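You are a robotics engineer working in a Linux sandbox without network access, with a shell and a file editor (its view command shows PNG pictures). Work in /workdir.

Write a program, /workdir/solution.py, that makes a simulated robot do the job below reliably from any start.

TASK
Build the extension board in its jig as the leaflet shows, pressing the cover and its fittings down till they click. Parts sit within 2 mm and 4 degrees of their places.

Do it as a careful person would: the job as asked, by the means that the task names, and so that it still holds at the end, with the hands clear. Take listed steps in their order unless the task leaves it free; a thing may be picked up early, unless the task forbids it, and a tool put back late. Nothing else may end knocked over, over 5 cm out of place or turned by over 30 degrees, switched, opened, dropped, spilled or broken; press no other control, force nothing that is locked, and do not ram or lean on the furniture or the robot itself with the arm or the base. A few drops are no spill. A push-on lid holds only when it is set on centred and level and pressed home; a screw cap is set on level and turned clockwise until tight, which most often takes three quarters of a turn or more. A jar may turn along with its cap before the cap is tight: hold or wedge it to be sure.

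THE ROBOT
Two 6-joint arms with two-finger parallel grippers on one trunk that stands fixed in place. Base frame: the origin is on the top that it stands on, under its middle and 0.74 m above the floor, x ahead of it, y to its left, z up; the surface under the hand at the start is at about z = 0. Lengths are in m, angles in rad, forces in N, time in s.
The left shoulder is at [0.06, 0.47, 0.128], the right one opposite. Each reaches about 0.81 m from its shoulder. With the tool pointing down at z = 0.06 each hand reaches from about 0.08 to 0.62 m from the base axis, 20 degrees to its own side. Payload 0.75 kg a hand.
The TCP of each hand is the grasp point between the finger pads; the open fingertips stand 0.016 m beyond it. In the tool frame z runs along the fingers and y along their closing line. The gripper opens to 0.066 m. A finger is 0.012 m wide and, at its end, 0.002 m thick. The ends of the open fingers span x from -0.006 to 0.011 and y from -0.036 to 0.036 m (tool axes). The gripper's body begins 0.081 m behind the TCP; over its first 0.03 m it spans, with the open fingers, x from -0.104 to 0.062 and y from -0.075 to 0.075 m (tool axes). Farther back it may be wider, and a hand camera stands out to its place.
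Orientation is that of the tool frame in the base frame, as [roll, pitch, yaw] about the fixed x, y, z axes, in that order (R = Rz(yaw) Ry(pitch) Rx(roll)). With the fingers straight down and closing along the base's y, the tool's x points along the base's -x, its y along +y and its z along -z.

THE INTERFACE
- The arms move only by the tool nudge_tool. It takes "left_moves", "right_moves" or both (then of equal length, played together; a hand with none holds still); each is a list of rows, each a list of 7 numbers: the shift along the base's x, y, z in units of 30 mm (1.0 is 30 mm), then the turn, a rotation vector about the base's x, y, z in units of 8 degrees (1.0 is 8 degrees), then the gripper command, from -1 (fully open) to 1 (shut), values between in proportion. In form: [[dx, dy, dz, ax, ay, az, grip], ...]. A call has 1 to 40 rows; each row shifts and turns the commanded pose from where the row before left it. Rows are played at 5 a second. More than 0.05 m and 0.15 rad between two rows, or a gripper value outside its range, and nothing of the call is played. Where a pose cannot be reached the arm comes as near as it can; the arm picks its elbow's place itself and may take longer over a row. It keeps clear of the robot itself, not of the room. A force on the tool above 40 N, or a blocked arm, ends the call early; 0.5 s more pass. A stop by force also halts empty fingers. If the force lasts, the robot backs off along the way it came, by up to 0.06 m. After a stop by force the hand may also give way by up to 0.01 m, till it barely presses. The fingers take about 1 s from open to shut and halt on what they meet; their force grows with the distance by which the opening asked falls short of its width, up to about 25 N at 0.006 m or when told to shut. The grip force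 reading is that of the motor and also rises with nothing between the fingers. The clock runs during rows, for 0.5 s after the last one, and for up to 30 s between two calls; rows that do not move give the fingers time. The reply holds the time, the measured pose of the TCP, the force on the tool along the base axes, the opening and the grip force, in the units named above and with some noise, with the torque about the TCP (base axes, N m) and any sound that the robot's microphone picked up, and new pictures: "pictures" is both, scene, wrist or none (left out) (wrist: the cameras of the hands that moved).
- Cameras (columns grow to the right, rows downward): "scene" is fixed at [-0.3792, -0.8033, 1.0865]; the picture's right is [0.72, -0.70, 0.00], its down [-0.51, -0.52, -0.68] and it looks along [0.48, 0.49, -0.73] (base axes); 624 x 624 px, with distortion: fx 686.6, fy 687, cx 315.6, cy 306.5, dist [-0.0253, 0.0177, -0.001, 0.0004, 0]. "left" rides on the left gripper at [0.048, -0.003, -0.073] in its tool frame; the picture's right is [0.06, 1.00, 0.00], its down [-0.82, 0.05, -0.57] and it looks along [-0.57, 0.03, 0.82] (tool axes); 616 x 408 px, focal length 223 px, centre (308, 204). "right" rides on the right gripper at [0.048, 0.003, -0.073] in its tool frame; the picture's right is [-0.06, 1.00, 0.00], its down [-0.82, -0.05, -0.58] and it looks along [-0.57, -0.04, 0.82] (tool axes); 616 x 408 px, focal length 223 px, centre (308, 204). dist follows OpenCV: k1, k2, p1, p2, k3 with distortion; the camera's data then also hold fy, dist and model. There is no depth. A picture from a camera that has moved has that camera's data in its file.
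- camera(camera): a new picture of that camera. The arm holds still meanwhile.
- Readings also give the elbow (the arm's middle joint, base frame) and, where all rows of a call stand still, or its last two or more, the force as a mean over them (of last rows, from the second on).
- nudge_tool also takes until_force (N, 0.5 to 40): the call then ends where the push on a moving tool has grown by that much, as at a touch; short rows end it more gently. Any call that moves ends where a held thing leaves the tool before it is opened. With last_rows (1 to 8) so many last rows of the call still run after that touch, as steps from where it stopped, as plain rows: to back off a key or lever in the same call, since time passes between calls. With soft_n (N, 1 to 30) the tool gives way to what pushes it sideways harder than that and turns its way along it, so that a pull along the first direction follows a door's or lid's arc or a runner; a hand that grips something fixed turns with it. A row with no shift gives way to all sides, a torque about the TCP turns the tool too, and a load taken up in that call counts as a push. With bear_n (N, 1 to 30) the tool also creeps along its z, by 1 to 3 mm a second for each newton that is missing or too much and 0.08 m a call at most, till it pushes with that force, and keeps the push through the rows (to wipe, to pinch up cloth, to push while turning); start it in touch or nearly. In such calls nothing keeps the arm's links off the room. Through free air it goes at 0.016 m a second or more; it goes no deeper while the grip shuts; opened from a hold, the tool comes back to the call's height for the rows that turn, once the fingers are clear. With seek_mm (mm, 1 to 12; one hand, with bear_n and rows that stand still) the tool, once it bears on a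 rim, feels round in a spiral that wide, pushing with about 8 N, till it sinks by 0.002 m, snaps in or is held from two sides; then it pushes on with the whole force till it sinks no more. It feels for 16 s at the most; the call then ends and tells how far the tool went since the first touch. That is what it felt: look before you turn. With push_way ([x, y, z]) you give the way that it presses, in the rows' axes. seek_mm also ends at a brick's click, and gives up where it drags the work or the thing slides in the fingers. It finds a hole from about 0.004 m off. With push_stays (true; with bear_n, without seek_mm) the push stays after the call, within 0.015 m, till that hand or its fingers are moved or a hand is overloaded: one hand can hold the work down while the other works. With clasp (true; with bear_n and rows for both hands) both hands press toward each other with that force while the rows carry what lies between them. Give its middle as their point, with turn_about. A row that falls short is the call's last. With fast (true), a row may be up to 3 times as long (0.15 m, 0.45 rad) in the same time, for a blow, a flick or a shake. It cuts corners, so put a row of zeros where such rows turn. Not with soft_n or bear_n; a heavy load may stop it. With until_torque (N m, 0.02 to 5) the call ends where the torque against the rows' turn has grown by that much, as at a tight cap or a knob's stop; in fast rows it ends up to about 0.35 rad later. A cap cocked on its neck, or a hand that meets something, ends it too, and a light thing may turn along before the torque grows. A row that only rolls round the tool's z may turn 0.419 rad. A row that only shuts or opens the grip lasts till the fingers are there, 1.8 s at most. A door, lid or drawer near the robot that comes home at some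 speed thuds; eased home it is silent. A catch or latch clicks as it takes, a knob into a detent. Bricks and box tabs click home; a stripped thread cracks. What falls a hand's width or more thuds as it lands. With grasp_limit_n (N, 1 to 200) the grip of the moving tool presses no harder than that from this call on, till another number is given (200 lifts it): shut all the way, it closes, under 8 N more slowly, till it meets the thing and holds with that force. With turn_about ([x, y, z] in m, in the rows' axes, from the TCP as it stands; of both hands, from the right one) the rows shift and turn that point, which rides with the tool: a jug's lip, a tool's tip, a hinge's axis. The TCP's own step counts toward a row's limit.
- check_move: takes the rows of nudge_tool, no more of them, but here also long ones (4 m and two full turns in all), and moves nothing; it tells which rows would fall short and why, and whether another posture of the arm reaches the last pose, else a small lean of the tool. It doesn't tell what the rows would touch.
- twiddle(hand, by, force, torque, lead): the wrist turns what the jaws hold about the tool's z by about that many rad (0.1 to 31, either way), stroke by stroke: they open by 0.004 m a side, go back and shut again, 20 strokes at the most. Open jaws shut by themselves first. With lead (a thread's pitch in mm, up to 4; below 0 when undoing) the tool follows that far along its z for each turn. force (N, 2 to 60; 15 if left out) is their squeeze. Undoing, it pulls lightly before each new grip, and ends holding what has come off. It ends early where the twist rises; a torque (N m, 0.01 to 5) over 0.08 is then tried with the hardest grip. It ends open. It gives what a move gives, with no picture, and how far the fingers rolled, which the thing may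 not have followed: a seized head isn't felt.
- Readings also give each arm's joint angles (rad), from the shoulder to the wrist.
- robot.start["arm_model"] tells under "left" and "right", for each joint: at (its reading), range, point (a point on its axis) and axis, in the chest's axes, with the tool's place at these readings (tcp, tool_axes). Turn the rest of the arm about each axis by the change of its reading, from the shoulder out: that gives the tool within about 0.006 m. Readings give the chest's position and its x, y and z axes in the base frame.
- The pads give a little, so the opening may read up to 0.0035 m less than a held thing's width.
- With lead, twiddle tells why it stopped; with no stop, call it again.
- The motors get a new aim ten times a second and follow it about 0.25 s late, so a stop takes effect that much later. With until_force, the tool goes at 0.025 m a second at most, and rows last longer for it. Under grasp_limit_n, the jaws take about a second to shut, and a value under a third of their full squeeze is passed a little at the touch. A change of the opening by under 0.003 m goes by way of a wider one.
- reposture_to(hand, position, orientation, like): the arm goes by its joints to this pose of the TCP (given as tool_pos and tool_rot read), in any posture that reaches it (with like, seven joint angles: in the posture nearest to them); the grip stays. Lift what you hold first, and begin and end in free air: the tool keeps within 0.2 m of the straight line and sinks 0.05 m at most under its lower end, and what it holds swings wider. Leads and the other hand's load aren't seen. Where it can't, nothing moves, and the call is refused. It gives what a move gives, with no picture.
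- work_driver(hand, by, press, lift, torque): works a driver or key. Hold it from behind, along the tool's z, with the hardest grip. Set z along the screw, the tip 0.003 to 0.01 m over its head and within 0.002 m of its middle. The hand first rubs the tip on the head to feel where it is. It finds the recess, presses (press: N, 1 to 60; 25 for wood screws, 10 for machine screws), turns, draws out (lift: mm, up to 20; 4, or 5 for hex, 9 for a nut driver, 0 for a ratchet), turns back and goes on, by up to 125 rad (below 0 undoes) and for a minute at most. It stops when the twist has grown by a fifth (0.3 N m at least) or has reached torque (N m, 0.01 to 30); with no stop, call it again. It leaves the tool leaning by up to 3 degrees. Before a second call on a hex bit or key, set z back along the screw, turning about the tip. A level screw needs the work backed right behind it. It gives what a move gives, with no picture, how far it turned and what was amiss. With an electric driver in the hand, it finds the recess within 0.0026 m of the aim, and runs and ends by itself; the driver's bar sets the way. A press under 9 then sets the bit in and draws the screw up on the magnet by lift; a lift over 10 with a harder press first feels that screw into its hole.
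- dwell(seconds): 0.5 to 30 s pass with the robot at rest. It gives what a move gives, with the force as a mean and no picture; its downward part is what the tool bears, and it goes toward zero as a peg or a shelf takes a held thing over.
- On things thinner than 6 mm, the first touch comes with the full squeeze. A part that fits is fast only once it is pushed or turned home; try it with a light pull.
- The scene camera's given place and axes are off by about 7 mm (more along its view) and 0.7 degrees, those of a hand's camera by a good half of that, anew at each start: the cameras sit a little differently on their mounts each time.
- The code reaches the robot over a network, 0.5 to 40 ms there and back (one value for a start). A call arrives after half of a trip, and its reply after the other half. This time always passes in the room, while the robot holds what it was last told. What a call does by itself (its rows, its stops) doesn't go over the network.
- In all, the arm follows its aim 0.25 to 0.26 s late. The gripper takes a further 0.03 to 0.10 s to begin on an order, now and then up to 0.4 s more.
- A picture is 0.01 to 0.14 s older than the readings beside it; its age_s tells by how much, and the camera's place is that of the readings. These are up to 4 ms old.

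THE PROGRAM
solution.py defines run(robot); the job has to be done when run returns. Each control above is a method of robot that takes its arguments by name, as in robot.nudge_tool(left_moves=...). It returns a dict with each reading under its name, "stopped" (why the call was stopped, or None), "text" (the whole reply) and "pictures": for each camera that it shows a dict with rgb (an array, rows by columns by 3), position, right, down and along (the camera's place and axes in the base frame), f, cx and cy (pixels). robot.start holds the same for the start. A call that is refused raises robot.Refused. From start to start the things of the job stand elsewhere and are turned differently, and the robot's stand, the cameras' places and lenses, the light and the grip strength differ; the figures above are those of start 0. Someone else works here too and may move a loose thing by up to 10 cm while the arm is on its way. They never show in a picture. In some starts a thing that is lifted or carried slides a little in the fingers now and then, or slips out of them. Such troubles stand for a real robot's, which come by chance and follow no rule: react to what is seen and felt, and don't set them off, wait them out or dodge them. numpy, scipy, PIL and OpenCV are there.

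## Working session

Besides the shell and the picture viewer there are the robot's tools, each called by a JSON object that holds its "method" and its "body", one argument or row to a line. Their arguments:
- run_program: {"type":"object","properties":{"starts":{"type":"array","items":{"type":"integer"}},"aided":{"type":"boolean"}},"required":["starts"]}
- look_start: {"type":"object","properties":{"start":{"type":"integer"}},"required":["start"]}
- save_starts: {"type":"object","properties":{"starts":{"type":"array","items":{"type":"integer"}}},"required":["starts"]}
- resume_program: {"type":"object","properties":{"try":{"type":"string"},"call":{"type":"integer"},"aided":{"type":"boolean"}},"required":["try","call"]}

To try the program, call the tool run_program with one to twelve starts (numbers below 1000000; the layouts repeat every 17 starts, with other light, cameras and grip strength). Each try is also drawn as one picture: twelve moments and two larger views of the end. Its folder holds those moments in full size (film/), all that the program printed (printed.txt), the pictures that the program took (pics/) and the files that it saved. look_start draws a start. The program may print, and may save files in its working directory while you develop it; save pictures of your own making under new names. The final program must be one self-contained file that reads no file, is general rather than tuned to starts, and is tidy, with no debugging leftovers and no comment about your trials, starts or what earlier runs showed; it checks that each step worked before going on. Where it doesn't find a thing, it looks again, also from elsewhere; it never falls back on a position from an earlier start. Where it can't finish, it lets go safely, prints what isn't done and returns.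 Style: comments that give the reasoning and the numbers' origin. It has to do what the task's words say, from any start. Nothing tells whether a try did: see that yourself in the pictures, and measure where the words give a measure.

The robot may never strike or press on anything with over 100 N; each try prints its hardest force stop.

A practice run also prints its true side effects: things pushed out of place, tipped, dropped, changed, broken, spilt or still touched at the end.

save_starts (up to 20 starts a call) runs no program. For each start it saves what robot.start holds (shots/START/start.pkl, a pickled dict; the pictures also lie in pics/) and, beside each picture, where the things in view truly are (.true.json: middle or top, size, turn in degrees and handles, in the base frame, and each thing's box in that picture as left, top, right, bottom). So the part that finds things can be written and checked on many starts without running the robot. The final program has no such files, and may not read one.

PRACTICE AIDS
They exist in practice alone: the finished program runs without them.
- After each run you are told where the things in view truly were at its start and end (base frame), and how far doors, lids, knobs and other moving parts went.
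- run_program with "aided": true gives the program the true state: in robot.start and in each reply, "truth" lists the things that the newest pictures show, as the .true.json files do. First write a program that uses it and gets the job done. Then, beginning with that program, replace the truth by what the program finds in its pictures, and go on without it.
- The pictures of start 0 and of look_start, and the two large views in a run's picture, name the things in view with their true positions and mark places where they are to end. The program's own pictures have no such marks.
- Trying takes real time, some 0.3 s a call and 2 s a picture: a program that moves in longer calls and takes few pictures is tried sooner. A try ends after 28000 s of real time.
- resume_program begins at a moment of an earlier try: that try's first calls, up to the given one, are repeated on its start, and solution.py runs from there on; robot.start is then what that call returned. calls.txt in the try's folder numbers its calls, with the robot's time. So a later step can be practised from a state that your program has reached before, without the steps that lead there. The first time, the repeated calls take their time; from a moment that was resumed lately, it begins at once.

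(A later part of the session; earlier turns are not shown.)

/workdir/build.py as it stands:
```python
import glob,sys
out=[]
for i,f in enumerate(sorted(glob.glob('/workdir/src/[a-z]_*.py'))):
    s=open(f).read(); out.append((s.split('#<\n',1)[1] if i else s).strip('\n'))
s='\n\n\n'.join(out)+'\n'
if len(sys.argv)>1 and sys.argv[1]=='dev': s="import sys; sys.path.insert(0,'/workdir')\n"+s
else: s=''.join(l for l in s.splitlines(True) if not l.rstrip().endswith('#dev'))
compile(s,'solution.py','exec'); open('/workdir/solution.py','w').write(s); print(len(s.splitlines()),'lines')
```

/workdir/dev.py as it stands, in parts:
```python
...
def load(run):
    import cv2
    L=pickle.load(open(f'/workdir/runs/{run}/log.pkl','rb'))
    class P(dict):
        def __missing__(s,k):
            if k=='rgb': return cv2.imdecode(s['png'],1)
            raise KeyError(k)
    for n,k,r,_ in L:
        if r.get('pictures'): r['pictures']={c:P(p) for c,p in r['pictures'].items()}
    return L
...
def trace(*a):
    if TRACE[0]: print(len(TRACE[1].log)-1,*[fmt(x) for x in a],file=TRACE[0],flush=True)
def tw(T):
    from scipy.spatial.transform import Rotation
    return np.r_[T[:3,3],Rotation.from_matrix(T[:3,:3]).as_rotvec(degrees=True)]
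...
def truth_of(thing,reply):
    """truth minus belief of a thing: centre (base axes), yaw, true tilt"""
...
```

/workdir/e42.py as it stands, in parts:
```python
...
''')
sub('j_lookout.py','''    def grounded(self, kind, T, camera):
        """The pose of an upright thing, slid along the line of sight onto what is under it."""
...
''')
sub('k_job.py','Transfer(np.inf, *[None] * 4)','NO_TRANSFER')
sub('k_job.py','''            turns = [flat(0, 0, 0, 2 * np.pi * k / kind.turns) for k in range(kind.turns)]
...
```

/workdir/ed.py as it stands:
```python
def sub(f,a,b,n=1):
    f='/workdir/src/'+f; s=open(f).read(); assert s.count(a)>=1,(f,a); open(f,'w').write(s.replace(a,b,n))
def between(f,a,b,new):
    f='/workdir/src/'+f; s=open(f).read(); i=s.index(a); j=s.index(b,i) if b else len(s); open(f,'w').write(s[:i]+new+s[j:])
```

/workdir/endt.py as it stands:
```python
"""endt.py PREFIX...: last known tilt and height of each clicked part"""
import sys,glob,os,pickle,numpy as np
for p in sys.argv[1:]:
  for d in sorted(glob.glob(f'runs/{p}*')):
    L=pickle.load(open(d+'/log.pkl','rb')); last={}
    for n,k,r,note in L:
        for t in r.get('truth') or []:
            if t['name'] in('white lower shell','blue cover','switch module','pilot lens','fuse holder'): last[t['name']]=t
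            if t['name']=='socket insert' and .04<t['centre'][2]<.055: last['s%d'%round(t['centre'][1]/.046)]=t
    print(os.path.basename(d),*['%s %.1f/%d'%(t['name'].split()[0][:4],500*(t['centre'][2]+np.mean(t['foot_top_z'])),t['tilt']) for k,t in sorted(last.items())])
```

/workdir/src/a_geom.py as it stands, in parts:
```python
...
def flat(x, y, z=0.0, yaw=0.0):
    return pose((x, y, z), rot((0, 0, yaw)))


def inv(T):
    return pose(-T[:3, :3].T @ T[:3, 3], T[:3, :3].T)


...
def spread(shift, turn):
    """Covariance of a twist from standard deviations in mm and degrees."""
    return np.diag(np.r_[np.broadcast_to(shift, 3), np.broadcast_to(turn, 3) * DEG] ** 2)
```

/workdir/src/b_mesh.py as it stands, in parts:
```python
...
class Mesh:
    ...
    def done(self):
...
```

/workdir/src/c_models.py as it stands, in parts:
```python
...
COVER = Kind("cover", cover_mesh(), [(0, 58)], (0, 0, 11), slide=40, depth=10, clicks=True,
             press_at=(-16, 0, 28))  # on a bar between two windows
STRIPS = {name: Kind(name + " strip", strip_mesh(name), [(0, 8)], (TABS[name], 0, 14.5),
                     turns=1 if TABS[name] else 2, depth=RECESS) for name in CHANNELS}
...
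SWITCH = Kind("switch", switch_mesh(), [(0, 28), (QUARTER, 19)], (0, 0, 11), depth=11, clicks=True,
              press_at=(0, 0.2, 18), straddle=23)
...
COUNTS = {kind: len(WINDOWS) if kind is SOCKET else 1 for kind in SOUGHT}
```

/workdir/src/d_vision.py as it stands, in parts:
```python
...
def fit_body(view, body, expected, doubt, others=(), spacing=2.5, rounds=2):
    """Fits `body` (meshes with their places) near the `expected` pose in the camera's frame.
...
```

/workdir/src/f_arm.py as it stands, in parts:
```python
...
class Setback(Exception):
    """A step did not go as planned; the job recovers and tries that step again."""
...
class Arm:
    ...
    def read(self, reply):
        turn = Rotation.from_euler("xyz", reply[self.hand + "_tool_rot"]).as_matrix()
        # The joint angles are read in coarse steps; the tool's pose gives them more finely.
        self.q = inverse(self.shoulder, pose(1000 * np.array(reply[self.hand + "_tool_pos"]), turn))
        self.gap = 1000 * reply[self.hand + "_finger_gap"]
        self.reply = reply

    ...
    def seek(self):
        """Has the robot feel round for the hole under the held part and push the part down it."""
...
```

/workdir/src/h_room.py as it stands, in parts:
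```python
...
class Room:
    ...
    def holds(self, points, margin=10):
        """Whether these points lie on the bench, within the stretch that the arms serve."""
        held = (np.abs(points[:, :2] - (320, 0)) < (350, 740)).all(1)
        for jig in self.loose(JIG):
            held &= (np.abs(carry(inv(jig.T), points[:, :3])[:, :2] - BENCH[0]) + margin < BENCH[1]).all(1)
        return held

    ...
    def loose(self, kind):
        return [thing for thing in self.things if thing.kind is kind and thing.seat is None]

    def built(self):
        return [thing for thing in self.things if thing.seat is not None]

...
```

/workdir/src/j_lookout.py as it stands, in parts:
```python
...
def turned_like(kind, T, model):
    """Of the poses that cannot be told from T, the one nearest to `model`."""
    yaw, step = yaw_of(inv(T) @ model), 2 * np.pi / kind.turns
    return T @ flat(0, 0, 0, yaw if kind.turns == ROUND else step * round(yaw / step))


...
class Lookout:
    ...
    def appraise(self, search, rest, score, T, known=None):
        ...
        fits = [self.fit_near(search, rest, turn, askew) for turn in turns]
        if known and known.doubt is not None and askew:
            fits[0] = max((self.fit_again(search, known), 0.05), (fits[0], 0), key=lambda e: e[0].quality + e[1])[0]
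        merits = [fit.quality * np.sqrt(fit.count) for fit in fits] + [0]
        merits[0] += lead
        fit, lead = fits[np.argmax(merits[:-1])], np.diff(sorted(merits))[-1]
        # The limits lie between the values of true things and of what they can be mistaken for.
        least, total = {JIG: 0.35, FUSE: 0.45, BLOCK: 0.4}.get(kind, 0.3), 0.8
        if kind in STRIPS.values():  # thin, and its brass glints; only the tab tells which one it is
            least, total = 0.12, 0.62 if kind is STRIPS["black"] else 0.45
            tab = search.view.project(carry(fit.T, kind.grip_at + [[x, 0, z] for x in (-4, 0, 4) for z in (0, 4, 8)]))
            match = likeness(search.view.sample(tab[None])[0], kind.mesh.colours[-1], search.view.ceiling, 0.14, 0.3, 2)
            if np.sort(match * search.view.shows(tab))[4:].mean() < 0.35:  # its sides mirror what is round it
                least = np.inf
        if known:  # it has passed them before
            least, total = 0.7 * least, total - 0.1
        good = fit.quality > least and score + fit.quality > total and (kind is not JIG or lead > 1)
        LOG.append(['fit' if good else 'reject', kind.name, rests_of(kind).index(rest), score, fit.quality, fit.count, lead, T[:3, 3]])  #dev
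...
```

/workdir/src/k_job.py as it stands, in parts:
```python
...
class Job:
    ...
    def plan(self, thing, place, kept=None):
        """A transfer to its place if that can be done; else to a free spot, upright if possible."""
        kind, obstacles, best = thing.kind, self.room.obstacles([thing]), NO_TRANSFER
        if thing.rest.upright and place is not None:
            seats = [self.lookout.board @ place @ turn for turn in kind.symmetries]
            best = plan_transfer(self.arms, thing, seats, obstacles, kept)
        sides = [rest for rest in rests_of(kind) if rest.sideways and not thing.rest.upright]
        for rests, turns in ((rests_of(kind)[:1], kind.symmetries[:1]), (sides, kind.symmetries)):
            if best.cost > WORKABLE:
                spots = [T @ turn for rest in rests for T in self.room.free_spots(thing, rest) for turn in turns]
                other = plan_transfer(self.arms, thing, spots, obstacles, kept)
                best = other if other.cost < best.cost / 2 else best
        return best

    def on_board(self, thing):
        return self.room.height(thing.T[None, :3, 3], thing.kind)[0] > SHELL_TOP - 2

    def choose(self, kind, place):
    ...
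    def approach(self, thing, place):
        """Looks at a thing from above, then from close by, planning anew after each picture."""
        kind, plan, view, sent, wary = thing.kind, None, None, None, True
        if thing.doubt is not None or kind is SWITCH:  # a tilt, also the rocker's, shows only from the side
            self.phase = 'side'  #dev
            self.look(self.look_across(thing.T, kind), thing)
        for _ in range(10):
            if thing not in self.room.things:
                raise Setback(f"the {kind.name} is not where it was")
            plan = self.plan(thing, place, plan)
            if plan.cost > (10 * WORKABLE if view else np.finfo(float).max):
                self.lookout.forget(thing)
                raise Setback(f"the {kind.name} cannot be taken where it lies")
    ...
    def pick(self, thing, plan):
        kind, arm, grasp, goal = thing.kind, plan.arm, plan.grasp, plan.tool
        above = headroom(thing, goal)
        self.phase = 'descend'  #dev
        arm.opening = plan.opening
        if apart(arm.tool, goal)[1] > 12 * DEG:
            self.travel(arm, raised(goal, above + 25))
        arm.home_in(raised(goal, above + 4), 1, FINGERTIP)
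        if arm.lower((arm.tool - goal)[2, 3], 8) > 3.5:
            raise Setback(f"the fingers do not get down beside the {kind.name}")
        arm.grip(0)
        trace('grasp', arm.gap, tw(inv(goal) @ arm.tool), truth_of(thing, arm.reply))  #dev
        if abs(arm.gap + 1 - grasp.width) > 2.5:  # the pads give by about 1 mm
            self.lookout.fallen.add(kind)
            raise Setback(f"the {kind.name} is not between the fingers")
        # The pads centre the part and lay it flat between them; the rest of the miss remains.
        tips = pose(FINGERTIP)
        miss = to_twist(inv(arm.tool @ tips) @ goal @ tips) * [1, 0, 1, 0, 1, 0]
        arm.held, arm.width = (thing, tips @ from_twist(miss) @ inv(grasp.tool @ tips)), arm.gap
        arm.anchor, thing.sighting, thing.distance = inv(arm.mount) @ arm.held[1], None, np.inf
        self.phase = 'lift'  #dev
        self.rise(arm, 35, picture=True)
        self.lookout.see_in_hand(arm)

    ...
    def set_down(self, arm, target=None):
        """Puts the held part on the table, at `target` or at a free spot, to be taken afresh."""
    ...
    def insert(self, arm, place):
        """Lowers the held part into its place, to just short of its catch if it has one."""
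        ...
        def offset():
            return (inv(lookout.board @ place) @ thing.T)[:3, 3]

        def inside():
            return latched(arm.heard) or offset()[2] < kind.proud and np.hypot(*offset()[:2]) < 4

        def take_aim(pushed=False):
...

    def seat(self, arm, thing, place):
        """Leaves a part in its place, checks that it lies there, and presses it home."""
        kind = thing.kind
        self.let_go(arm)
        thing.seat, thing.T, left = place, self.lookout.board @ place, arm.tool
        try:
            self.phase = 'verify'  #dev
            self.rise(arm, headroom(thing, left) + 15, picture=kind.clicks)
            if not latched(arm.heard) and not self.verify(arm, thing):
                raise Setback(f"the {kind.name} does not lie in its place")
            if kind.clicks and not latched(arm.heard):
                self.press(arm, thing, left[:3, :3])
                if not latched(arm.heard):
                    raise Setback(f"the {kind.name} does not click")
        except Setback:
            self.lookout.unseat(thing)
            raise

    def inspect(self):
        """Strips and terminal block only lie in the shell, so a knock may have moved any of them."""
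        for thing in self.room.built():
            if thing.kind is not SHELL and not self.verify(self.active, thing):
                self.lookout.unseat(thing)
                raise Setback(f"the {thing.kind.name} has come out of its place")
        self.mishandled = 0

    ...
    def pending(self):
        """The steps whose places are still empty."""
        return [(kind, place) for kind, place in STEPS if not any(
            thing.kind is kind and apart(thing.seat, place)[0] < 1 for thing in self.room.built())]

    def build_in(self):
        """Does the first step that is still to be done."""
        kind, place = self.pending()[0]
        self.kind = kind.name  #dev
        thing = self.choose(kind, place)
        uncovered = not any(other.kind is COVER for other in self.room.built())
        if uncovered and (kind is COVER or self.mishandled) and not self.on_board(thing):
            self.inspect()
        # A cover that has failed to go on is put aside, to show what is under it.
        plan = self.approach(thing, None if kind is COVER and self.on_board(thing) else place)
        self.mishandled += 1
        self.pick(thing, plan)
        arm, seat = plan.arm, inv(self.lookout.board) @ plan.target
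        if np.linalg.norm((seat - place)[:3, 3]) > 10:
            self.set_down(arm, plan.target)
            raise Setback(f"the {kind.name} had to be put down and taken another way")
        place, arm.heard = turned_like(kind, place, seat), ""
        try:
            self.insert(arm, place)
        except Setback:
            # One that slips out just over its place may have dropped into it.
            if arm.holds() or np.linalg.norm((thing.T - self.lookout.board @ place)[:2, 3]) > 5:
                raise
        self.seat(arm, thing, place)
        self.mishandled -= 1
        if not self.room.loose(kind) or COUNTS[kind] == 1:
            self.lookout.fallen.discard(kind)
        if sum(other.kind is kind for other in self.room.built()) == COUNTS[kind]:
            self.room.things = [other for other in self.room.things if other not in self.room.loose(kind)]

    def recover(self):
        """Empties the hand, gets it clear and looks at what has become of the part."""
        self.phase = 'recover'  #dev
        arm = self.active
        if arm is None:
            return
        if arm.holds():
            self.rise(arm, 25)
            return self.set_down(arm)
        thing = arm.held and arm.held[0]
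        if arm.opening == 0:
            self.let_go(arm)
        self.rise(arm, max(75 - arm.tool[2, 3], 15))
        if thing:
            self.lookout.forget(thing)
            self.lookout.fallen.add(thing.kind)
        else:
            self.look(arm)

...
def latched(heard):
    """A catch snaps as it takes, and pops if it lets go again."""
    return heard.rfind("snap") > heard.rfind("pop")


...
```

```bash
cd /workdir && cat > /tmp/e.py <<'E'
import sys; sys.path.insert(0,'/workdir')
from ed import *
sub('k_job.py','''        if thing.rest.upright and place is not None:
''','''        # Only the slope of its rocker tells the switch's ends apart, so a tilted one is stood level first.
        if thing.rest.upright and place is not None and (kind is not SWITCH or thing.doubt is None):
''',1)
sub('k_job.py','''        if thing.doubt is not None or kind is SWITCH:  # a tilt, also the rocker's, shows only from the side
''','''        if kind is SWITCH:  # from afar, its rocker's slope is under a pixel and may have been misread
            thing.lead = 0
        if thing.doubt is not None or kind is SWITCH:  # a tilt, also the rocker's, shows only from the side
''',1)
sub('k_job.py','''            return latched(arm.heard) or offset()[2] < kind.proud and np.hypot(*offset()[:2]) < 4
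''','''            # The switch is tall and narrow: unless it is well down, it can tip and wedge when let go.
            height = kind.proud - (kind is SWITCH)
            return latched(arm.heard) or offset()[2] < height and np.hypot(*offset()[:2]) < 4
''',1)
sub('j_lookout.py','''        if kind in STRIPS.values():
            # It can wedge leaning''','''        if kind is SWITCH:  # it fits its window either way round
            ways = [fit_body(view, kind.body, best.T @ flat(0, 0, 0, yaw), spread(1, (0.4, 0.4, 1)), others)
                    for yaw in (0, np.pi)]
            trace('way', [fit.quality * fit.count ** .5 for fit in ways])  #dev
            if ways[0].quality * np.sqrt(ways[0].count) < ways[1].quality * np.sqrt(ways[1].count):
                return False
        if kind in STRIPS.values():
            # It can wedge leaning''',1)
E
python /tmp/e.py; sed -n 40,80p dev.py | cut -c1-200; grep -n "class Fit" -A12 src/d_vision.py; grep -n "sqrt(fit.count)" src/*.py | cut -c1-160
```

```text
    for n,k,r,_ in L:
        if r.get('pictures'): r['pictures']={c:P(p) for c,p in r['pictures'].items()}
    return L
TRACE=[None,None]
def fmt(a):
    if isinstance(a,(float,np.floating)): return '%.2f'%a
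    if isinstance(a,np.ndarray): return '['+' '.join('%.1f'%x for x in a.ravel())+']'
    if isinstance(a,(tuple,list)): return '('+' '.join(fmt(x) for x in a)+')'
    return str(a)
def trace(*a):
    if TRACE[0]: print(len(TRACE[1].log)-1,*[fmt(x) for x in a],file=TRACE[0],flush=True)
def tw(T):
    from scipy.spatial.transform import Rotation
    return np.r_[T[:3,3],Rotation.from_matrix(T[:3,:3]).as_rotvec(degrees=True)]
def devrun(robot,Job):
    import traceback
    robot=Logged(robot); TRACE[:]=open('trace.txt','w'),robot; t0=time.process_time()
    try:
        s=Job(robot); s.kind='survey'
        import os
        if os.path.exists('/workdir/inject.txt'):
            count,*steps=map(int,open('/workdir/inject.txt').read().split())
            robot.rng=np.random.default_rng(int(robot.start['pictures']['left']['rgb'].sum())); robot.job=s
            robot.drops=list(robot.rng.choice(steps,count,replace=False))
        robot.note=lambda:(s.kind,s.phase,[(x.kind.name,x.T.copy(),x.seat) for x in s.room.things],[(a.offsets,a.mount,a.held and a.held[1],a.stand) for a in s.arms])
        s.run()
    except BaseException: trace('EV crash',traceback.format_exc()); print('crash')
    finally: trace('end',time.process_time()-t0); robot.save()
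NAMES={'shell':'white lower shell','red strip':'red contact strip','green strip':'green contact strip','black strip':'black contact strip','cover':'blue cover','socket':'socket insert','switch':'switc
def truth_of(thing,reply):
    """truth minus belief of a thing: centre (base axes), yaw, true tilt"""
    k=thing.kind; c=thing.T[:3,:3]@((k.mesh.low+k.mesh.high)/2)+thing.T[:3,3]
    ts=[t for t in reply.get('truth') or () if t['name']==NAMES.get(k.name,k.name)]
    if not ts: return None
    t=min(ts,key=lambda t:np.linalg.norm(1000*np.array(t['centre'])-c)); T=thing.T
    per=360/k.turns; y=(t['yaw']-np.degrees(np.arctan2(T[1,0]-T[0,1],T[0,0]+T[1,1]))+per/2)%per-per/2
    return np.r_[1000*np.array(t['centre'])-c,y*(k.turns<3),t['tilt'],np.degrees(np.arccos(min(T[2,2],1)))]
196:class Fit:
197-    """A body's pose in the camera, what the picture says about it, and how well it matches."""
198-
199-    def __init__(self, T):
200-        self.T, self.quality, self.count, self.surprise = T, 0.0, 0, 0.0
201-        self.information, self.gradient, self.doubt = np.zeros((6, 6)), np.zeros(6), None
202-
203-
204-def settle(edges, T, expected, stiffness, widths):
205-    """Robust Gauss-Newton steps from T, held to the expected pose by its uncertainty."""
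206-    fit = Fit(T)
207-    for width in widths:
208-        moved, J = edges.offsets(fit.T)
src/j_lookout.py:154:        merits = [fit.quality * np.sqrt(fit.count) for fit in fits] + [0]
```

```bash
cd /workdir && cat > /tmp/e.py <<'E'
import sys; sys.path.insert(0,'/workdir')
from ed import *
sub('d_vision.py','''        self.information, self.gradient, self.doubt = np.zeros((6, 6)), np.zeros(6), None
''','''        self.information, self.gradient, self.doubt = np.zeros((6, 6)), np.zeros(6), None

    @property
    def evidence(self):
        """Weighs fits of one body against each other: more edges make the same quality surer."""
        return self.quality * np.sqrt(self.count)
''',1)
sub('j_lookout.py','merits = [fit.quality * np.sqrt(fit.count) for fit in fits] + [0]','merits = [fit.evidence for fit in fits] + [0]',1)
between('j_lookout.py','        if kind is SWITCH:  # it fits','        if kind in STRIPS.values():\n            # It can wedge leaning','''        if kind is SWITCH:  # it goes into its window either way round
            right, wrong = (fit_body(view, kind.body, best.T @ flat(0, 0, 0, yaw), spread(1, (0.4, 0.4, 1)), others)
                            for yaw in (0, np.pi))
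            trace('way', right.evidence - wrong.evidence)  #dev
            if wrong.evidence > right.evidence:
                return False
''')
s=open('/workdir/dev.py').read()
s=s.replace("        robot.note=lambda:","""        if os.path.exists('/workdir/flip.txt'):
            orig=s.approach; left=[1]
            def approach(thing,place):
                plan=orig(thing,place)
                if thing.kind.name=='switch' and left:
                    left.pop(); thing.T=thing.T@np.diag([-1.,-1,1,1]); thing.sighting=None; plan=s.plan(thing,place); trace('EV flipped on purpose')
                return plan
            s.approach=approach
        robot.note=lambda:""",1)
open('/workdir/dev.py','w').write(s)
E
python /tmp/e.py; grep -n "it goes into its window" -B4 -A10 src/j_lookout.py; ls inject.txt 2>/dev/null; touch flip.txt; python build.py dev
```

```text
329-        trace('seat', kind.name, there.quality, beside.quality, there.count, off, tw(inv(seen) @ there.T), tw(inv(seen) @ beside.T))  #dev
330-        trace('truth', truth_of(thing, view.arm.reply))  #dev
331-        best = beside if (off < [3, 3, kind.proud + 1.5 if kind.clicks else 3]).all() else there
332-        least = max(beside.quality - 0.05, 0.3)
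333:        if kind is SWITCH:  # it goes into its window either way round
334-            right, wrong = (fit_body(view, kind.body, best.T @ flat(0, 0, 0, yaw), spread(1, (0.4, 0.4, 1)), others)
335-                            for yaw in (0, np.pi))
336-            trace('way', right.evidence - wrong.evidence)  #dev
337-            if wrong.evidence > right.evidence:
338-                return False
339-        if kind in STRIPS.values():
340-            # It can wedge leaning in its channel, which puts the top of its tab 3 mm aside.
341-            if abs(carry(inv(seen) @ beside.T, kind.grip_at + 8 * Z)[1]) > 1.8:
342-                return False
343-            # With one end perched beyond the channel's, much of it still matches at its seat.
2383 lines
```

{"method": "run_program", "body": {
  "starts": [141,132,133],
  "aided": true
}}

```text
start 141: the program ran to its end; ended at 2192 s after 589 calls; force stops 0; side effects: none; picture: runs/054_start141/film.png
truly, at the start (base frame, m): white lower shell middle [0.331, 0.301, 0.011], turned -93.0 degrees; red contact strip middle [0.134, -0.303, 0.012], turned 90.0 degrees; green contact strip middle [0.363, -0.375, 0.017], turned -90.0 degrees; black contact strip middle [0.421, -0.517, 0.012], turned 180.0 degrees; terminal block middle [0.519, 0.222, 0.01], turned -2.0 degrees; blue cover middle [0.429, -0.076, 0.014], turned 86.0 degrees; socket insert middle [0.545, -0.38, 0.01], turned 5.0 degrees; socket insert middle [0.434, -0.278, 0.01], turned -86.0 degrees; socket insert middle [0.451, -0.382, 0.01], turned 62.0 degrees; socket insert middle [0.506, -0.564, 0.01], turned -86.0 degrees; switch module middle [0.199, 0.234, 0.011], turned -130.0 degrees; fuse holder middle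 [0.207, 0.136, 0.011], turned -52.0 degrees; pilot lens middle [0.524, 0.336, 0.01], turned -61.0 degrees; leaflet middle [0.601, -0.04, 0.133], turned -87.0 degrees; strip stand middle [0.33, -0.375, 0.006], turned -90.0 degrees; small parts stand middle [0.405, 0.295, 0.007], turned -90.0 degrees
truly, at the end (base frame, m): white lower shell middle [0.258, -0.077, 0.022], turned -57.0 degrees; terminal block middle [0.208, -0.002, 0.02], turned 123.0 degrees; blue cover middle [0.257, -0.078, 0.037], turned -57.0 degrees; socket insert middle [0.235, -0.046, 0.048], turned -57.0 degrees; socket insert middle [0.31, -0.161, 0.055], turned -57.0 degrees; socket insert middle [0.285, -0.123, 0.053], turned -57.0 degrees; socket insert middle [0.26, -0.084, 0.05], turned -57.0 degrees; switch module middle [0.21, -0.014, 0.055], turned 33.0 degrees; fuse holder middle [0.207, 0.136, 0.011], turned -52.0 degrees; pilot lens middle [0.524, 0.336, 0.01], turned -61.0 degrees; strip stand middle [0.329, -0.375, 0.006], turned -90.0 degrees; small parts stand middle [0.405, 0.295, 0.007], turned -90.0 degrees
Stopped because the switch cannot be found. Not built in: switch, pilot lens, fuse holder

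start 132: the program ran to its end; ended at 897 s after 374 calls; force stops 0; side effects: none; picture: runs/054_start132/film.png
truly, at the start (base frame, m): white lower shell middle [0.305, 0.361, 0.011], turned -85.0 degrees; red contact strip middle [0.347, -0.258, 0.017], turned -91.0 degrees; green contact strip middle [0.38, -0.259, 0.017], turned -91.0 degrees; black contact strip middle [0.511, -0.314, 0.012], turned -83.0 degrees; terminal block middle [0.114, 0.283, 0.01], turned 24.0 degrees; blue cover middle [0.413, 0.042, 0.014], turned 99.0 degrees; socket insert middle [0.106, -0.294, 0.01], turned 104.0 degrees; socket insert middle [0.144, -0.121, 0.01], turned 175.0 degrees; socket insert middle [0.36, -0.458, 0.01], turned -172.0 degrees; socket insert middle [0.186, -0.206, 0.01], turned 150.0 degrees; switch module middle [0.161, 0.323, 0.011], turned 155.0 degrees; fuse holder middle [0.379, 0.47, 0.011], turned -70.0 degrees; pilot lens middle [0.593, 0.331, 0.01], turned 34.0 degrees; strip stand middle [0.347, -0.258, 0.006], turned -91.0 degrees; leaflet middle [0.58, 0.026, 0.133], turned -91.0 degrees; small parts stand middle [0.405, 0.395, 0.007], turned -90.0 degrees
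truly, at the end (base frame, m): white lower shell middle [0.301, 0.027, 0.021], turned -90.0 degrees; blue cover middle [0.301, 0.026, 0.036], turned -90.0 degrees; socket insert middle [0.301, 0.065, 0.049], turned -90.0 degrees; socket insert middle [0.301, -0.073, 0.049], turned -90.0 degrees; socket insert middle [0.301, -0.027, 0.049], turned -90.0 degrees; socket insert middle [0.301, 0.019, 0.049], turned -90.0 degrees; switch module middle [0.301, 0.105, 0.05], turned 90.0 degrees; fuse holder middle [0.287, 0.135, 0.052], turned -45.0 degrees; pilot lens middle [0.314, 0.135, 0.051], turned -35.0 degrees; small parts stand middle [0.405, 0.395, 0.007], turned -90.0 degrees; strip stand middle [0.346, -0.259, 0.006], turned -91.0 degrees

start 133: the program ran to its end; ended at 857 s after 340 calls; force stops 0; side effects: none; picture: runs/054_start133/film.png
truly, at the start (base frame, m): white lower shell middle [0.231, 0.391, 0.011], turned -77.0 degrees; red contact strip middle [0.423, -0.228, 0.012], turned -91.0 degrees; green contact strip middle [0.519, -0.47, 0.012], turned -102.0 degrees; black contact strip middle [0.166, -0.315, 0.012], turned 73.0 degrees; terminal block middle [0.434, 0.305, 0.01], turned 178.0 degrees; blue cover middle [0.404, 0.024, 0.014], turned -87.0 degrees; socket insert middle [0.226, 0.023, 0.01], turned -173.0 degrees; socket insert middle [0.135, -0.075, 0.01], turned 120.0 degrees; socket insert middle [0.355, -0.484, 0.01], turned -17.0 degrees; socket insert middle [0.607, -0.269, 0.01], turned -31.0 degrees; switch module middle [0.181, 0.131, 0.011], turned -66.0 degrees; fuse holder middle [0.353, 0.482, 0.011], turned -171.0 degrees; pilot lens middle [0.161, 0.216, 0.01], turned -111.0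 degrees; strip stand middle [0.33, -0.275, 0.006], turned -90.0 degrees; leaflet middle [0.586, 0.117, 0.133], turned -88.0 degrees; small parts stand middle [0.405, 0.395, 0.007], turned -90.0 degrees
truly, at the end (base frame, m): white lower shell middle [0.3, 0.026, 0.021], turned -90.0 degrees; blue cover middle [0.3, 0.025, 0.036], turned -90.0 degrees; socket insert middle [0.3, -0.028, 0.049], turned -90.0 degrees; socket insert middle [0.3, -0.074, 0.049], turned -90.0 degrees; socket insert middle [0.3, 0.018, 0.049], turned -89.0 degrees; socket insert middle [0.3, 0.064, 0.049], turned -90.0 degrees; switch module middle [0.301, 0.104, 0.052], turned 90.0 degrees; fuse holder middle [0.287, 0.134, 0.052], turned 167.0 degrees; pilot lens middle [0.314, 0.134, 0.051], turned 34.0 degrees; small parts stand middle [0.405, 0.395, 0.007], turned -90.0 degrees; strip stand middle [0.33, -0.275, 0.006], turned -90.0 degrees
```

```bash
cd /workdir && rm flip.txt; for s in 132 133 141; do echo "#### $s"; awk '/== switch/{on=1} /== pilot/{on=0} on' runs/054_start$s/trace.txt | grep -v " reg \| board \| reject \| home \| hand " | cut -c1-150 | head -$([ $s = 141 ] && echo 50 || echo 32); done
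```

```text
#### 132
282 == switch 454.20
284 fit switch 0 0.68 0.55 135 1.44 [156.7 319.2 0.0]
284 plan switch left 0.72 44 [155.2 319.4 0.0] [4.0 0.0 -26.5 -0.0 -0.0 -180.0] [295.1 100.5 39.5]
285 fit switch 0 0.71 0.56 112 1.99 [154.5 318.8 0.0]
285 plan switch left -0.28 44 [156.3 319.4 0.0] [4.0 0.0 -26.5 -0.0 -0.0 -180.0] [295.1 100.5 39.5]
286 fit switch 0 0.65 0.56 149 2.64 [155.2 318.6 0.0]
286 plan switch left -0.28 44 [156.5 319.3 0.0] [4.0 0.0 -26.5 -0.0 -0.0 -180.0] [295.1 100.5 39.5]
286 EV flipped on purpose
291 grasp 26.80 [-0.5 0.7 0.1 -0.1 -0.2 0.1] [4.5 4.7 0.1 179.7 0.0 0.0]
292 truth [5.0 3.3 0.2 179.8 0.0 0.1]
293 truth [5.6 4.6 0.5 179.9 0.0 0.3]
294 truth [5.3 4.4 -0.5 -179.8 0.0 0.4]
300 over [0.5 0.4 13.5 -0.0 -0.1 0.2]
303 in [0.4 1.1 4.9 0.2 -0.4 0.3] () [4.8 4.8 0.6 179.7 1.0 0.4]
305 seat switch 0.39 0.44 130 [1.0 1.2 4.9] [1.4 0.9 2.3 -0.3 0.2 0.2] [0.4 -0.5 3.7 -4.2 1.4 1.0]
305 truth [5.5 4.4 5.8 -179.9 1.0 0.1]
305 way -0.84
306 seat switch 0.18 0.42 119 [1.6 2.3 7.9] [-0.3 0.8 1.3 -0.2 -0.0 -0.2] [-1.0 -2.0 5.8 -8.8 -0.9 -1.5]
306 truth [5.3 4.8 6.1 -179.9 1.0 0.1]
306 way 0.87
314 press 3 [0.8 0.5 5.2] () 23.60
315 press 7 [0.5 0.3 1.8] (snap) 23.60
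#### 133
268 == switch 435.80
269 fit switch 0 0.76 0.61 135 1.02 [177.7 132.9 0.0]
269 plan switch left 0.59 44 [176.6 134.1 0.0] [-4.0 0.0 -26.5 0.0 0.0 0.0] [296.3 105.7 39.4]
271 fit switch 0 0.66 0.65 118 1.50 [177.5 134.6 0.0]
271 plan switch left -0.41 44 [177.2 133.5 0.0] [-4.0 0.0 -26.5 0.0 0.0 0.0] [296.2 105.8 38.7]
272 fit switch 0 0.61 0.67 153 2.63 [177.9 135.3 0.0]
272 plan switch left -0.41 44 [177.6 133.2 0.0] [-4.0 0.0 -26.5 0.0 0.0 0.0] [295.9 106.1 39.3]
272 EV flipped on purpose
276 grasp 26.70 [-0.7 0.3 0.4 -0.0 0.2 0.4] [3.4 -2.2 0.1 -179.7 0.0 0.0]
277 truth [2.6 -2.1 1.0 -179.2 0.0 0.4]
278 truth [3.1 -2.6 0.0 -179.6 1.0 0.8]
279 truth [3.1 -2.5 -0.4 -178.9 1.0 0.6]
283 over [0.4 -0.1 13.7 0.2 -0.1 0.1]
286 in [-0.0 0.0 6.2 0.2 -0.3 -0.1] () [4.0 -2.1 -0.3 -179.4 1.0 0.7]
287 EV seek and): it sank and bears again, or is (0.00 -0.00 -0.00)
288 EV eased stop (0.60 -0.80 2.00)
288 in [0.3 1.1 1.3 -0.4 0.1 -0.4] (snap) [3.8 -2.7 -0.4 -179.1 0.0 0.3]
290 EV adrift [-0.3 -1.8 -3.2 1.2 0.1 -2.3]
#### 141
294 == switch 448.20
295 fit switch 0 0.52 0.45 134 0.71 [197.4 231.8 0.0]
295 plan switch left 0.65 44 [199.7 235.9 0.0] [-4.0 0.0 -26.5 0.0 0.0 0.0] [302.9 7.2 38.9]
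298 fit switch 0 0.73 0.65 121 1.14 [200.8 236.1 0.0]
298 plan switch left -0.35 44 [199.7 235.6 0.0] [-4.0 0.0 -26.5 0.0 0.0 0.0] [302.9 7.2 38.9]
299 fit switch 0 0.64 0.59 162 1.63 [200.3 236.6 0.0]
299 plan switch left -0.35 44 [199.5 235.6 0.0] [-4.0 0.0 -26.5 0.0 0.0 0.0] [302.9 7.2 38.9]
299 EV flipped on purpose
305 grasp 26.80 [-1.6 0.7 1.1 -0.2 -0.2 0.2] [-1.5 -0.6 0.1 179.1 0.0 0.0]
306 truth [-1.4 -1.6 0.3 179.0 1.0 0.5]
307 truth [-2.3 -2.3 0.1 179.2 1.0 0.4]
308 truth [-1.9 -2.4 -0.2 179.6 0.0 0.1]
317 over [0.9 0.2 19.0 0.4 -0.6 -0.0]
321 in [0.8 1.4 9.4 0.4 -1.0 0.1] () [-2.9 -2.1 0.2 179.5 1.0 1.1]
322 EV seek and): it sank and bears again, or is (-0.00 -0.00 -0.01)
323 EV eased stop (-0.20 3.20 -0.70)
323 in [1.0 1.1 1.3 0.5 -1.0 -0.0] () [-2.5 -1.9 0.3 179.6 1.0 1.1]
325 EV adrift [0.0 -8.6 3.0 1.2 -0.6 0.4]
325 seat switch 0.48 0.50 164 [0.7 0.8 1.2] [0.3 0.3 0.9 -0.1 0.1 0.0] [0.6 -0.4 0.5 -2.9 -0.3 -0.8]
325 truth [-2.5 -2.5 1.8 179.3 1.0 0.1]
325 way -0.88
326 seat switch 0.31 0.37 105 [0.5 0.7 2.9] [0.5 0.2 1.6 -0.2 0.1 0.0] [-0.0 -0.7 1.9 -3.8 1.4 0.2]
326 truth [-2.3 -2.7 2.1 179.3 1.0 0.1]
326 way -0.17
327 seat switch 0.32 0.33 94 [2.4 0.8 2.0] [1.0 -0.4 1.4 0.1 0.1 0.0] [2.3 -0.7 1.5 -0.0 -3.1 -0.3]
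327 truth [-1.8 -2.2 2.8 179.2 1.0 0.5]
327 way -1.90
327 EV setback switch verify the switch does not lie in its place
327 == switch 850.40
329 fit switch 0 0.58 0.60 97 1.78 [309.9 14.7 49.7]
329 fit switch 0 0.67 0.61 94 1.76 [310.2 14.5 49.7]
329 fit fuse holder 0 0.82 0.80 34 4.67 [211.5 137.4 0.0]
330 fit switch 0 0.55 0.45 111 0.80 [301.9 17.9 50.3]
330 plan switch right 1.51 44 [302.8 4.7 41.1] [-2.4 0.0 -27.4 0.0 -6.0 0.0] [180.0 -60.0 0.0]
332 fit switch 0 0.54 0.39 124 1.12 [303.8 3.7 50.0]
332 fit switch 0 0.54 0.39 129 0.15 [303.6 3.6 50.0]
332 plan switch right -0.27 44 [302.8 5.7 41.8] [-2.4 0.0 -27.4 0.0 -6.0 0.0] [180.0 -60.0 0.0]
333 fit switch 0 0.55 0.35 181 0.84 [302.4 2.8 50.2]
333 fit switch 0 0.54 0.36 182 0.88 [302.5 2.8 50.2]
333 plan switch right -0.31 44 [302.3 5.5 41.5] [-2.4 0.0 -27.4 0.0 -6.0 0.0] [180.0 -60.0 0.0]
341 grasp 26.80 [0.5 -0.1 1.9 -0.0 0.3 0.1] [-2.4 -2.2 -0.4 -0.7 1.0 3.9]
342 truth [-2.8 -2.9 -0.5 -0.5 2.0 4.2]
344 EV setback switch aside the right arm was stopped in row 8 (right hand): the held thing left the tool; the commanded pose is now the measured one
344 == switch 864.20
346 EV adrift [-0.4 -12.9 2.9 -0.3 0.8 1.1]
348 fit small parts stand 0 0.45 0.48 9 1.45 [309.2 59.8 0.0]
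349 fit leaflet 0 0.67 0.39 309 28.42 [506.4 -37.4 0.0]
349 fit strip stand 0 0.67 0.48 136 5.54 [337.1 -373.7 0.0]
350 fit leaflet 0 0.78 0.36 196 33.52 [511.1 -34.0 0.0]
350 fit strip stand 0 0.72 0.47 496 16.04 [334.9 -372.9 0.0]
```

```bash
cd /workdir && export OMP_NUM_THREADS=1 && python endt.py 054_start13 && python - <<'E'
import sys; sys.path.insert(0,'/workdir'); import dev
L=dev.load('054_start141')
for i in range(318,346):
    n,k,r,note=L[i]
    tr=[t for t in r.get('truth') or () if t['name'] in('switch module','blue cover')]
    print(i,note[1],r.get('heard'),r['stopped'],r['right_tool_pos'][2],r['right_finger_gap'],[(t['name'][:3],t['centre'][2],t['tilt']) for t in tr])
E
grep -n "heard" src/*.py | cut -c1-170
```

```text
054_start132 blue 36.0/0 fuse 51.8/0 pilo 51.3/0 sock 48.8/0 sock 45.0/0 sock 48.8/0 sock 45.2/0 sock 44.8/0 sock 44.8/0 sock 48.8/0 sock 48.8/0 swit 50.2/0 whit 21.0/0
054_start133 blue 36.0/0 fuse 51.8/0 pilo 51.3/0 sock 48.8/0 sock 43.2/0 sock 48.8/0 sock 44.8/0 sock 48.8/0 sock 48.8/0 swit 51.8/1 whit 21.0/0
318 insert None None 0.1984 0.0655 [('blu', 0.036, 0), ('swi', 0.066, 1)]
319 insert None None 0.1984 0.0655 [('blu', 0.036, 0), ('swi', 0.062, 1)]
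320 insert None None 0.1984 0.0655 [('blu', 0.036, 0), ('swi', 0.061, 1)]
321 insert None None 0.1984 0.0655 [('blu', 0.036, 0), ('swi', 0.06, 1)]
322 insert None stopped in row 2 (left hand): it sank and bears again, or is held from two sides; the commanded pose is now the measured one 0.1985 0.0655 [('blu', 0.036, 0), ('swi', 0.052, 1)]
323 insert None stopped in row 3 (left hand): the force on the tool changed by as much as was asked; the commanded pose now lies on the row's line, as far along as the tool got 0.1985 0.0655 [('blu', 0.036, 0), ('swi', 0.052, 1)]
324 open None None 0.1985 0.0655 [('blu', 0.036, 0), ('swi', 0.052, 1)]
325 verify None None 0.1985 0.0655 [('blu', 0.036, 0), ('swi', 0.052, 1)]
326 verify None None 0.1985 0.0655 [('blu', 0.036, 0), ('swi', 0.052, 1)]
327 verify None None 0.1986 0.0655 [('blu', 0.036, 0), ('swi', 0.052, 1)]
328 recover None None 0.1986 0.0655 [('blu', 0.036, 0), ('swi', 0.052, 1)]
329 recover None None 0.1986 0.0655 [('blu', 0.036, 0), ('swi', 0.052, 1)]
330 side None None 0.1986 0.0655 [('blu', 0.036, 0), ('swi', 0.052, 1)]
331 hover None None 0.1986 0.0655 [('blu', 0.036, 0), ('swi', 0.052, 1)]
332 hover None None 0.1301 0.0437 [('blu', 0.036, 0), ('swi', 0.052, 1)]
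333 close None None 0.0888 0.0437 [('blu', 0.036, 0), ('swi', 0.052, 1)]
334 descend None None 0.0844 0.0437 [('blu', 0.036, 0), ('swi', 0.052, 1)]
335 descend None None 0.0832 0.0437 [('blu', 0.036, 0), ('swi', 0.052, 1)]
336 descend None None 0.0843 0.0437 [('blu', 0.036, 0), ('swi', 0.052, 1)]
337 descend None None 0.0845 0.0437 [('blu', 0.036, 0), ('swi', 0.052, 1)]
338 descend None None 0.0761 0.0437 [('blu', 0.036, 0), ('swi', 0.052, 1)]
339 descend None None 0.0708 0.0437 [('blu', 0.036, 0), ('swi', 0.052, 1)]
340 descend None None 0.0694 0.0437 [('blu', 0.036, 0), ('swi', 0.052, 1)]
341 descend None None 0.0678 0.0268 [('blu', 0.036, 0), ('swi', 0.052, 1)]
342 lift None None 0.098 0.0268 [('blu', 0.054, 8), ('swi', 0.082, 2)]
343 aside None stopped in row 8 (right hand): the held thing left the tool; the commanded pose is now the measured one 0.0989 0.0 [('blu', 0.037, 5), ('swi', 0.055, 36)]
344 aside None None 0.0997 0.0 [('blu', 0.037, 5), ('swi', 0.055, 36)]
345 open None None 0.0997 0.0169 [('blu', 0.037, 5), ('swi', 0.055, 36)]
src/f_arm.py:49:        self.opening, self.heard = WIDEST, ""
src/f_arm.py:103:        self.heard += " " + (self.reply.get("heard") or "")
src/k_job.py:325:            return latched(arm.heard) or offset()[2] < height and np.hypot(*offset()[:2]) < 4
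src/k_job.py:342:            trace('in', tw(inv(lookout.board @ place) @ thing.T), arm.heard.split(), truth_of(thing, arm.reply))  #dev
src/k_job.py:345:                trace('in', tw(inv(lookout.board @ place) @ thing.T), arm.heard.split(), truth_of(thing, arm.reply))  #dev
src/k_job.py:353:        """Presses on a part with the fingertips, ever harder, till it is heard to snap in."""
src/k_job.py:373:            trace('press', force, carry(inv(thing.T) @ arm.tool, FINGERTIP) - kind.press_at, arm.heard.split(), arm.gap)  #dev
src/k_job.py:374:            if latched(arm.heard):
src/k_job.py:396:            if not latched(arm.heard) and not self.verify(arm, thing):
src/k_job.py:398:            if kind.clicks and not latched(arm.heard):
src/k_job.py:400:                if not latched(arm.heard):
src/k_job.py:437:        place, arm.heard = turned_like(kind, place, seat), ""
src/k_job.py:514:def latched(heard):
src/k_job.py:516:    return heard.rfind("snap") > heard.rfind("pop")
```

```bash
cd /workdir && export OMP_NUM_THREADS=1 && cat > hts.py <<'E'
import sys,glob,os,pickle,collections,numpy as np
C=collections.defaultdict(collections.Counter)
for p in sys.argv[1:]:
  for d in sorted(glob.glob(f'runs/{p}*')):
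    if not os.path.exists(d+'/log.pkl') or open(d+'/printed.txt').read(): continue
    L=pickle.load(open(d+'/log.pkl','rb')); last={}
    for n,k,r,note in L[-45:]:
        if r.get('truth'):
            for t in r['truth']:
                if t['name'] in('blue cover','switch module','pilot lens','fuse holder'): last[t['name']]=t
                if t['name']=='socket insert': last['s%d'%round((t['centre'][1]-last.get('blue cover',t)['centre'][1]+.007)/.046)]=t
    for t in last.values():
        if .03<t['centre'][2]<.055: C[t['name']][(round(t['foot_top_z'][0]*1000),round(t['centre'][2]*1000),round(t['foot_top_z'][1]*1000),round(t['tilt']))]+=1
for k,c in C.items(): print(k,sorted(c.items()))
E
python hts.py 03 04 05; grep -n "COVER_TOP\b.*=" src/c_models.py | head -2
```

```text
blue cover [((22, 36, 50, 0), 83)]
socket insert [((39, 49, 58, 0), 332)]
switch module [((39, 50, 62, 0), 43), ((39, 50, 62, 1), 3), ((39, 51, 62, 1), 5), ((39, 51, 62, 2), 2), ((39, 51, 63, 2), 4), ((39, 51, 63, 3), 9), ((39, 51, 63, 4), 3), ((39, 51, 64, 4), 7), ((39, 52, 64, 5), 2), ((40, 51, 62, 0), 1), ((40, 51, 62, 1), 1), ((40, 51, 63, 1), 2), ((40, 52, 63, 1), 1)]
fuse holder [((41, 52, 62, 0), 82), ((42, 53, 63, 0), 1)]
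pilot lens [((41, 51, 62, 0), 83)]
14:JIG_TOP, SHELL_TOP, COVER_TOP = 10, 22, 50   # heights over the table once assembled
```

```bash
cd /workdir && cat > /tmp/e.py <<'E'
import sys; sys.path.insert(0,'/workdir')
from ed import *
between('j_lookout.py','        if kind is SWITCH:  # it goes into','        if kind in STRIPS.values():\n            # It can wedge leaning','')
sub('j_lookout.py','merits = [fit.evidence for fit in fits] + [0]','merits = [fit.quality * np.sqrt(fit.count) for fit in fits] + [0]',1)
sub('d_vision.py','''
    @property
    def evidence(self):
        """Weighs fits of one body against each other: more edges make the same quality surer."""
        return self.quality * np.sqrt(self.count)
''','',1)
sub('k_job.py','''            raise Setback(f"the {kind.name} is not between the fingers")
''','''            raise Setback(f"the {kind.name} is not between the fingers")
        if latched(arm.heard) and self.on_board(thing):
            raise Setback(f"the {kind.name} has snapped in under the fingers")
''',1)
sub('k_job.py','''    def seat(self, arm, thing, place):
        """Leaves a part in its place, checks that it lies there, and presses it home."""
''','''    def seat(self, arm, thing, place, seen=False):
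        """Leaves a part in its place, checks that it lies there unless that has been `seen`, and presses it home."""
''',1)
sub('k_job.py','''            if not latched(arm.heard) and not self.verify(arm, thing):
''','''            if not (seen or latched(arm.heard) or self.verify(arm, thing)):
''',1)
between('k_job.py','    def build_in(self):','    def recover(self):','''    def caught(self, thing, place):
        """Whether a fitting is past its catch, on which it would rest 4 to 5 mm over its place."""
        offset = (inv(self.lookout.board @ place) @ thing.T)[:3, 3]
        return thing.kind.clicks and thing.kind is not COVER and thing.rest.upright and (np.abs(offset) < 3).all()

    def bring(self, thing, place, plan):
        """Takes a part and leaves it in its place."""
        kind = thing.kind
        self.mishandled += 1
        self.pick(thing, plan)
        arm, seat = plan.arm, inv(self.lookout.board) @ plan.target
        if np.linalg.norm((seat - place)[:3, 3]) > 10:
            self.set_down(arm, plan.target)
            raise Setback(f"the {kind.name} had to be put down and taken another way")
        place, arm.heard = turned_like(kind, place, seat), ""
        try:
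            self.insert(arm, place)
        except Setback:
            # One that slips out just over its place may have dropped into it.
            if arm.holds() or np.linalg.norm((thing.T - self.lookout.board @ place)[:2, 3]) > 5:
                raise
        self.seat(arm, thing, place)
        self.mishandled -= 1

    def build_in(self):
        """Does the first step that is still to be done."""
        kind, place = self.pending()[0]
        self.kind = kind.name  #dev
        thing = self.choose(kind, place)
        uncovered = not any(other.kind is COVER for other in self.room.built())
        if uncovered and (kind is COVER or self.mishandled) and not self.on_board(thing):
            self.inspect()
        # A cover that has failed to go on is put aside, to show what is under it.
        plan = self.approach(thing, None if kind is COVER and self.on_board(thing) else place)
        if self.caught(thing, place):  # pulled on, it would lift the whole board out of the jig
            trace('EV caught', tw(inv(self.lookout.board @ place) @ thing.T), truth_of(thing, plan.arm.reply))  #dev
            self.seat(plan.arm, thing, place, seen=True)
        else:
            self.bring(thing, place, plan)
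        for arm in self.arms:
            arm.heard = ""
        if not self.room.loose(kind) or COUNTS[kind] == 1:
            self.lookout.fallen.discard(kind)
        if sum(other.kind is kind for other in self.room.built()) == COUNTS[kind]:
            self.room.things = [other for other in self.room.things if other not in self.room.loose(kind)]

''')
s=open('/workdir/dev.py').read()
a=s.index("        if os.path.exists('/workdir/flip.txt')"); b=s.index("        robot.note=lambda:")
s=s[:a]+"""        if os.path.exists('/workdir/reject.txt'):
            # the first verify of these kinds is made to fail; with 'deep', after a push through the catch
            words=open('/workdir/reject.txt').read().split(); todo=['socket','switch','pilot lens','fuse holder']; ver,ins=s.verify,s.insert
            deep=int(robot.start['pictures']['left']['rgb'].sum())%2
            def verify(arm,thing):
                if thing.kind.name in todo: todo.remove(thing.kind.name); trace('EV rejected on purpose'); return False
                return ver(arm,thing)
            def insert(arm,place):
                ins(arm,place); k=arm.held[0].kind.name
                if k in todo and 'deep' in words and 'snap' not in arm.heard: arm.seek()
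            s.verify,s.insert=verify,insert
"""+s[b:]
open('/workdir/dev.py','w').write(s)
E
python /tmp/e.py; diff <(cat old/src12/j_lookout.py old/src12/d_vision.py) <(cat src/j_lookout.py src/d_vision.py) && echo same; echo plain > reject.txt; python build.py dev
```

```text
same
2390 lines
```

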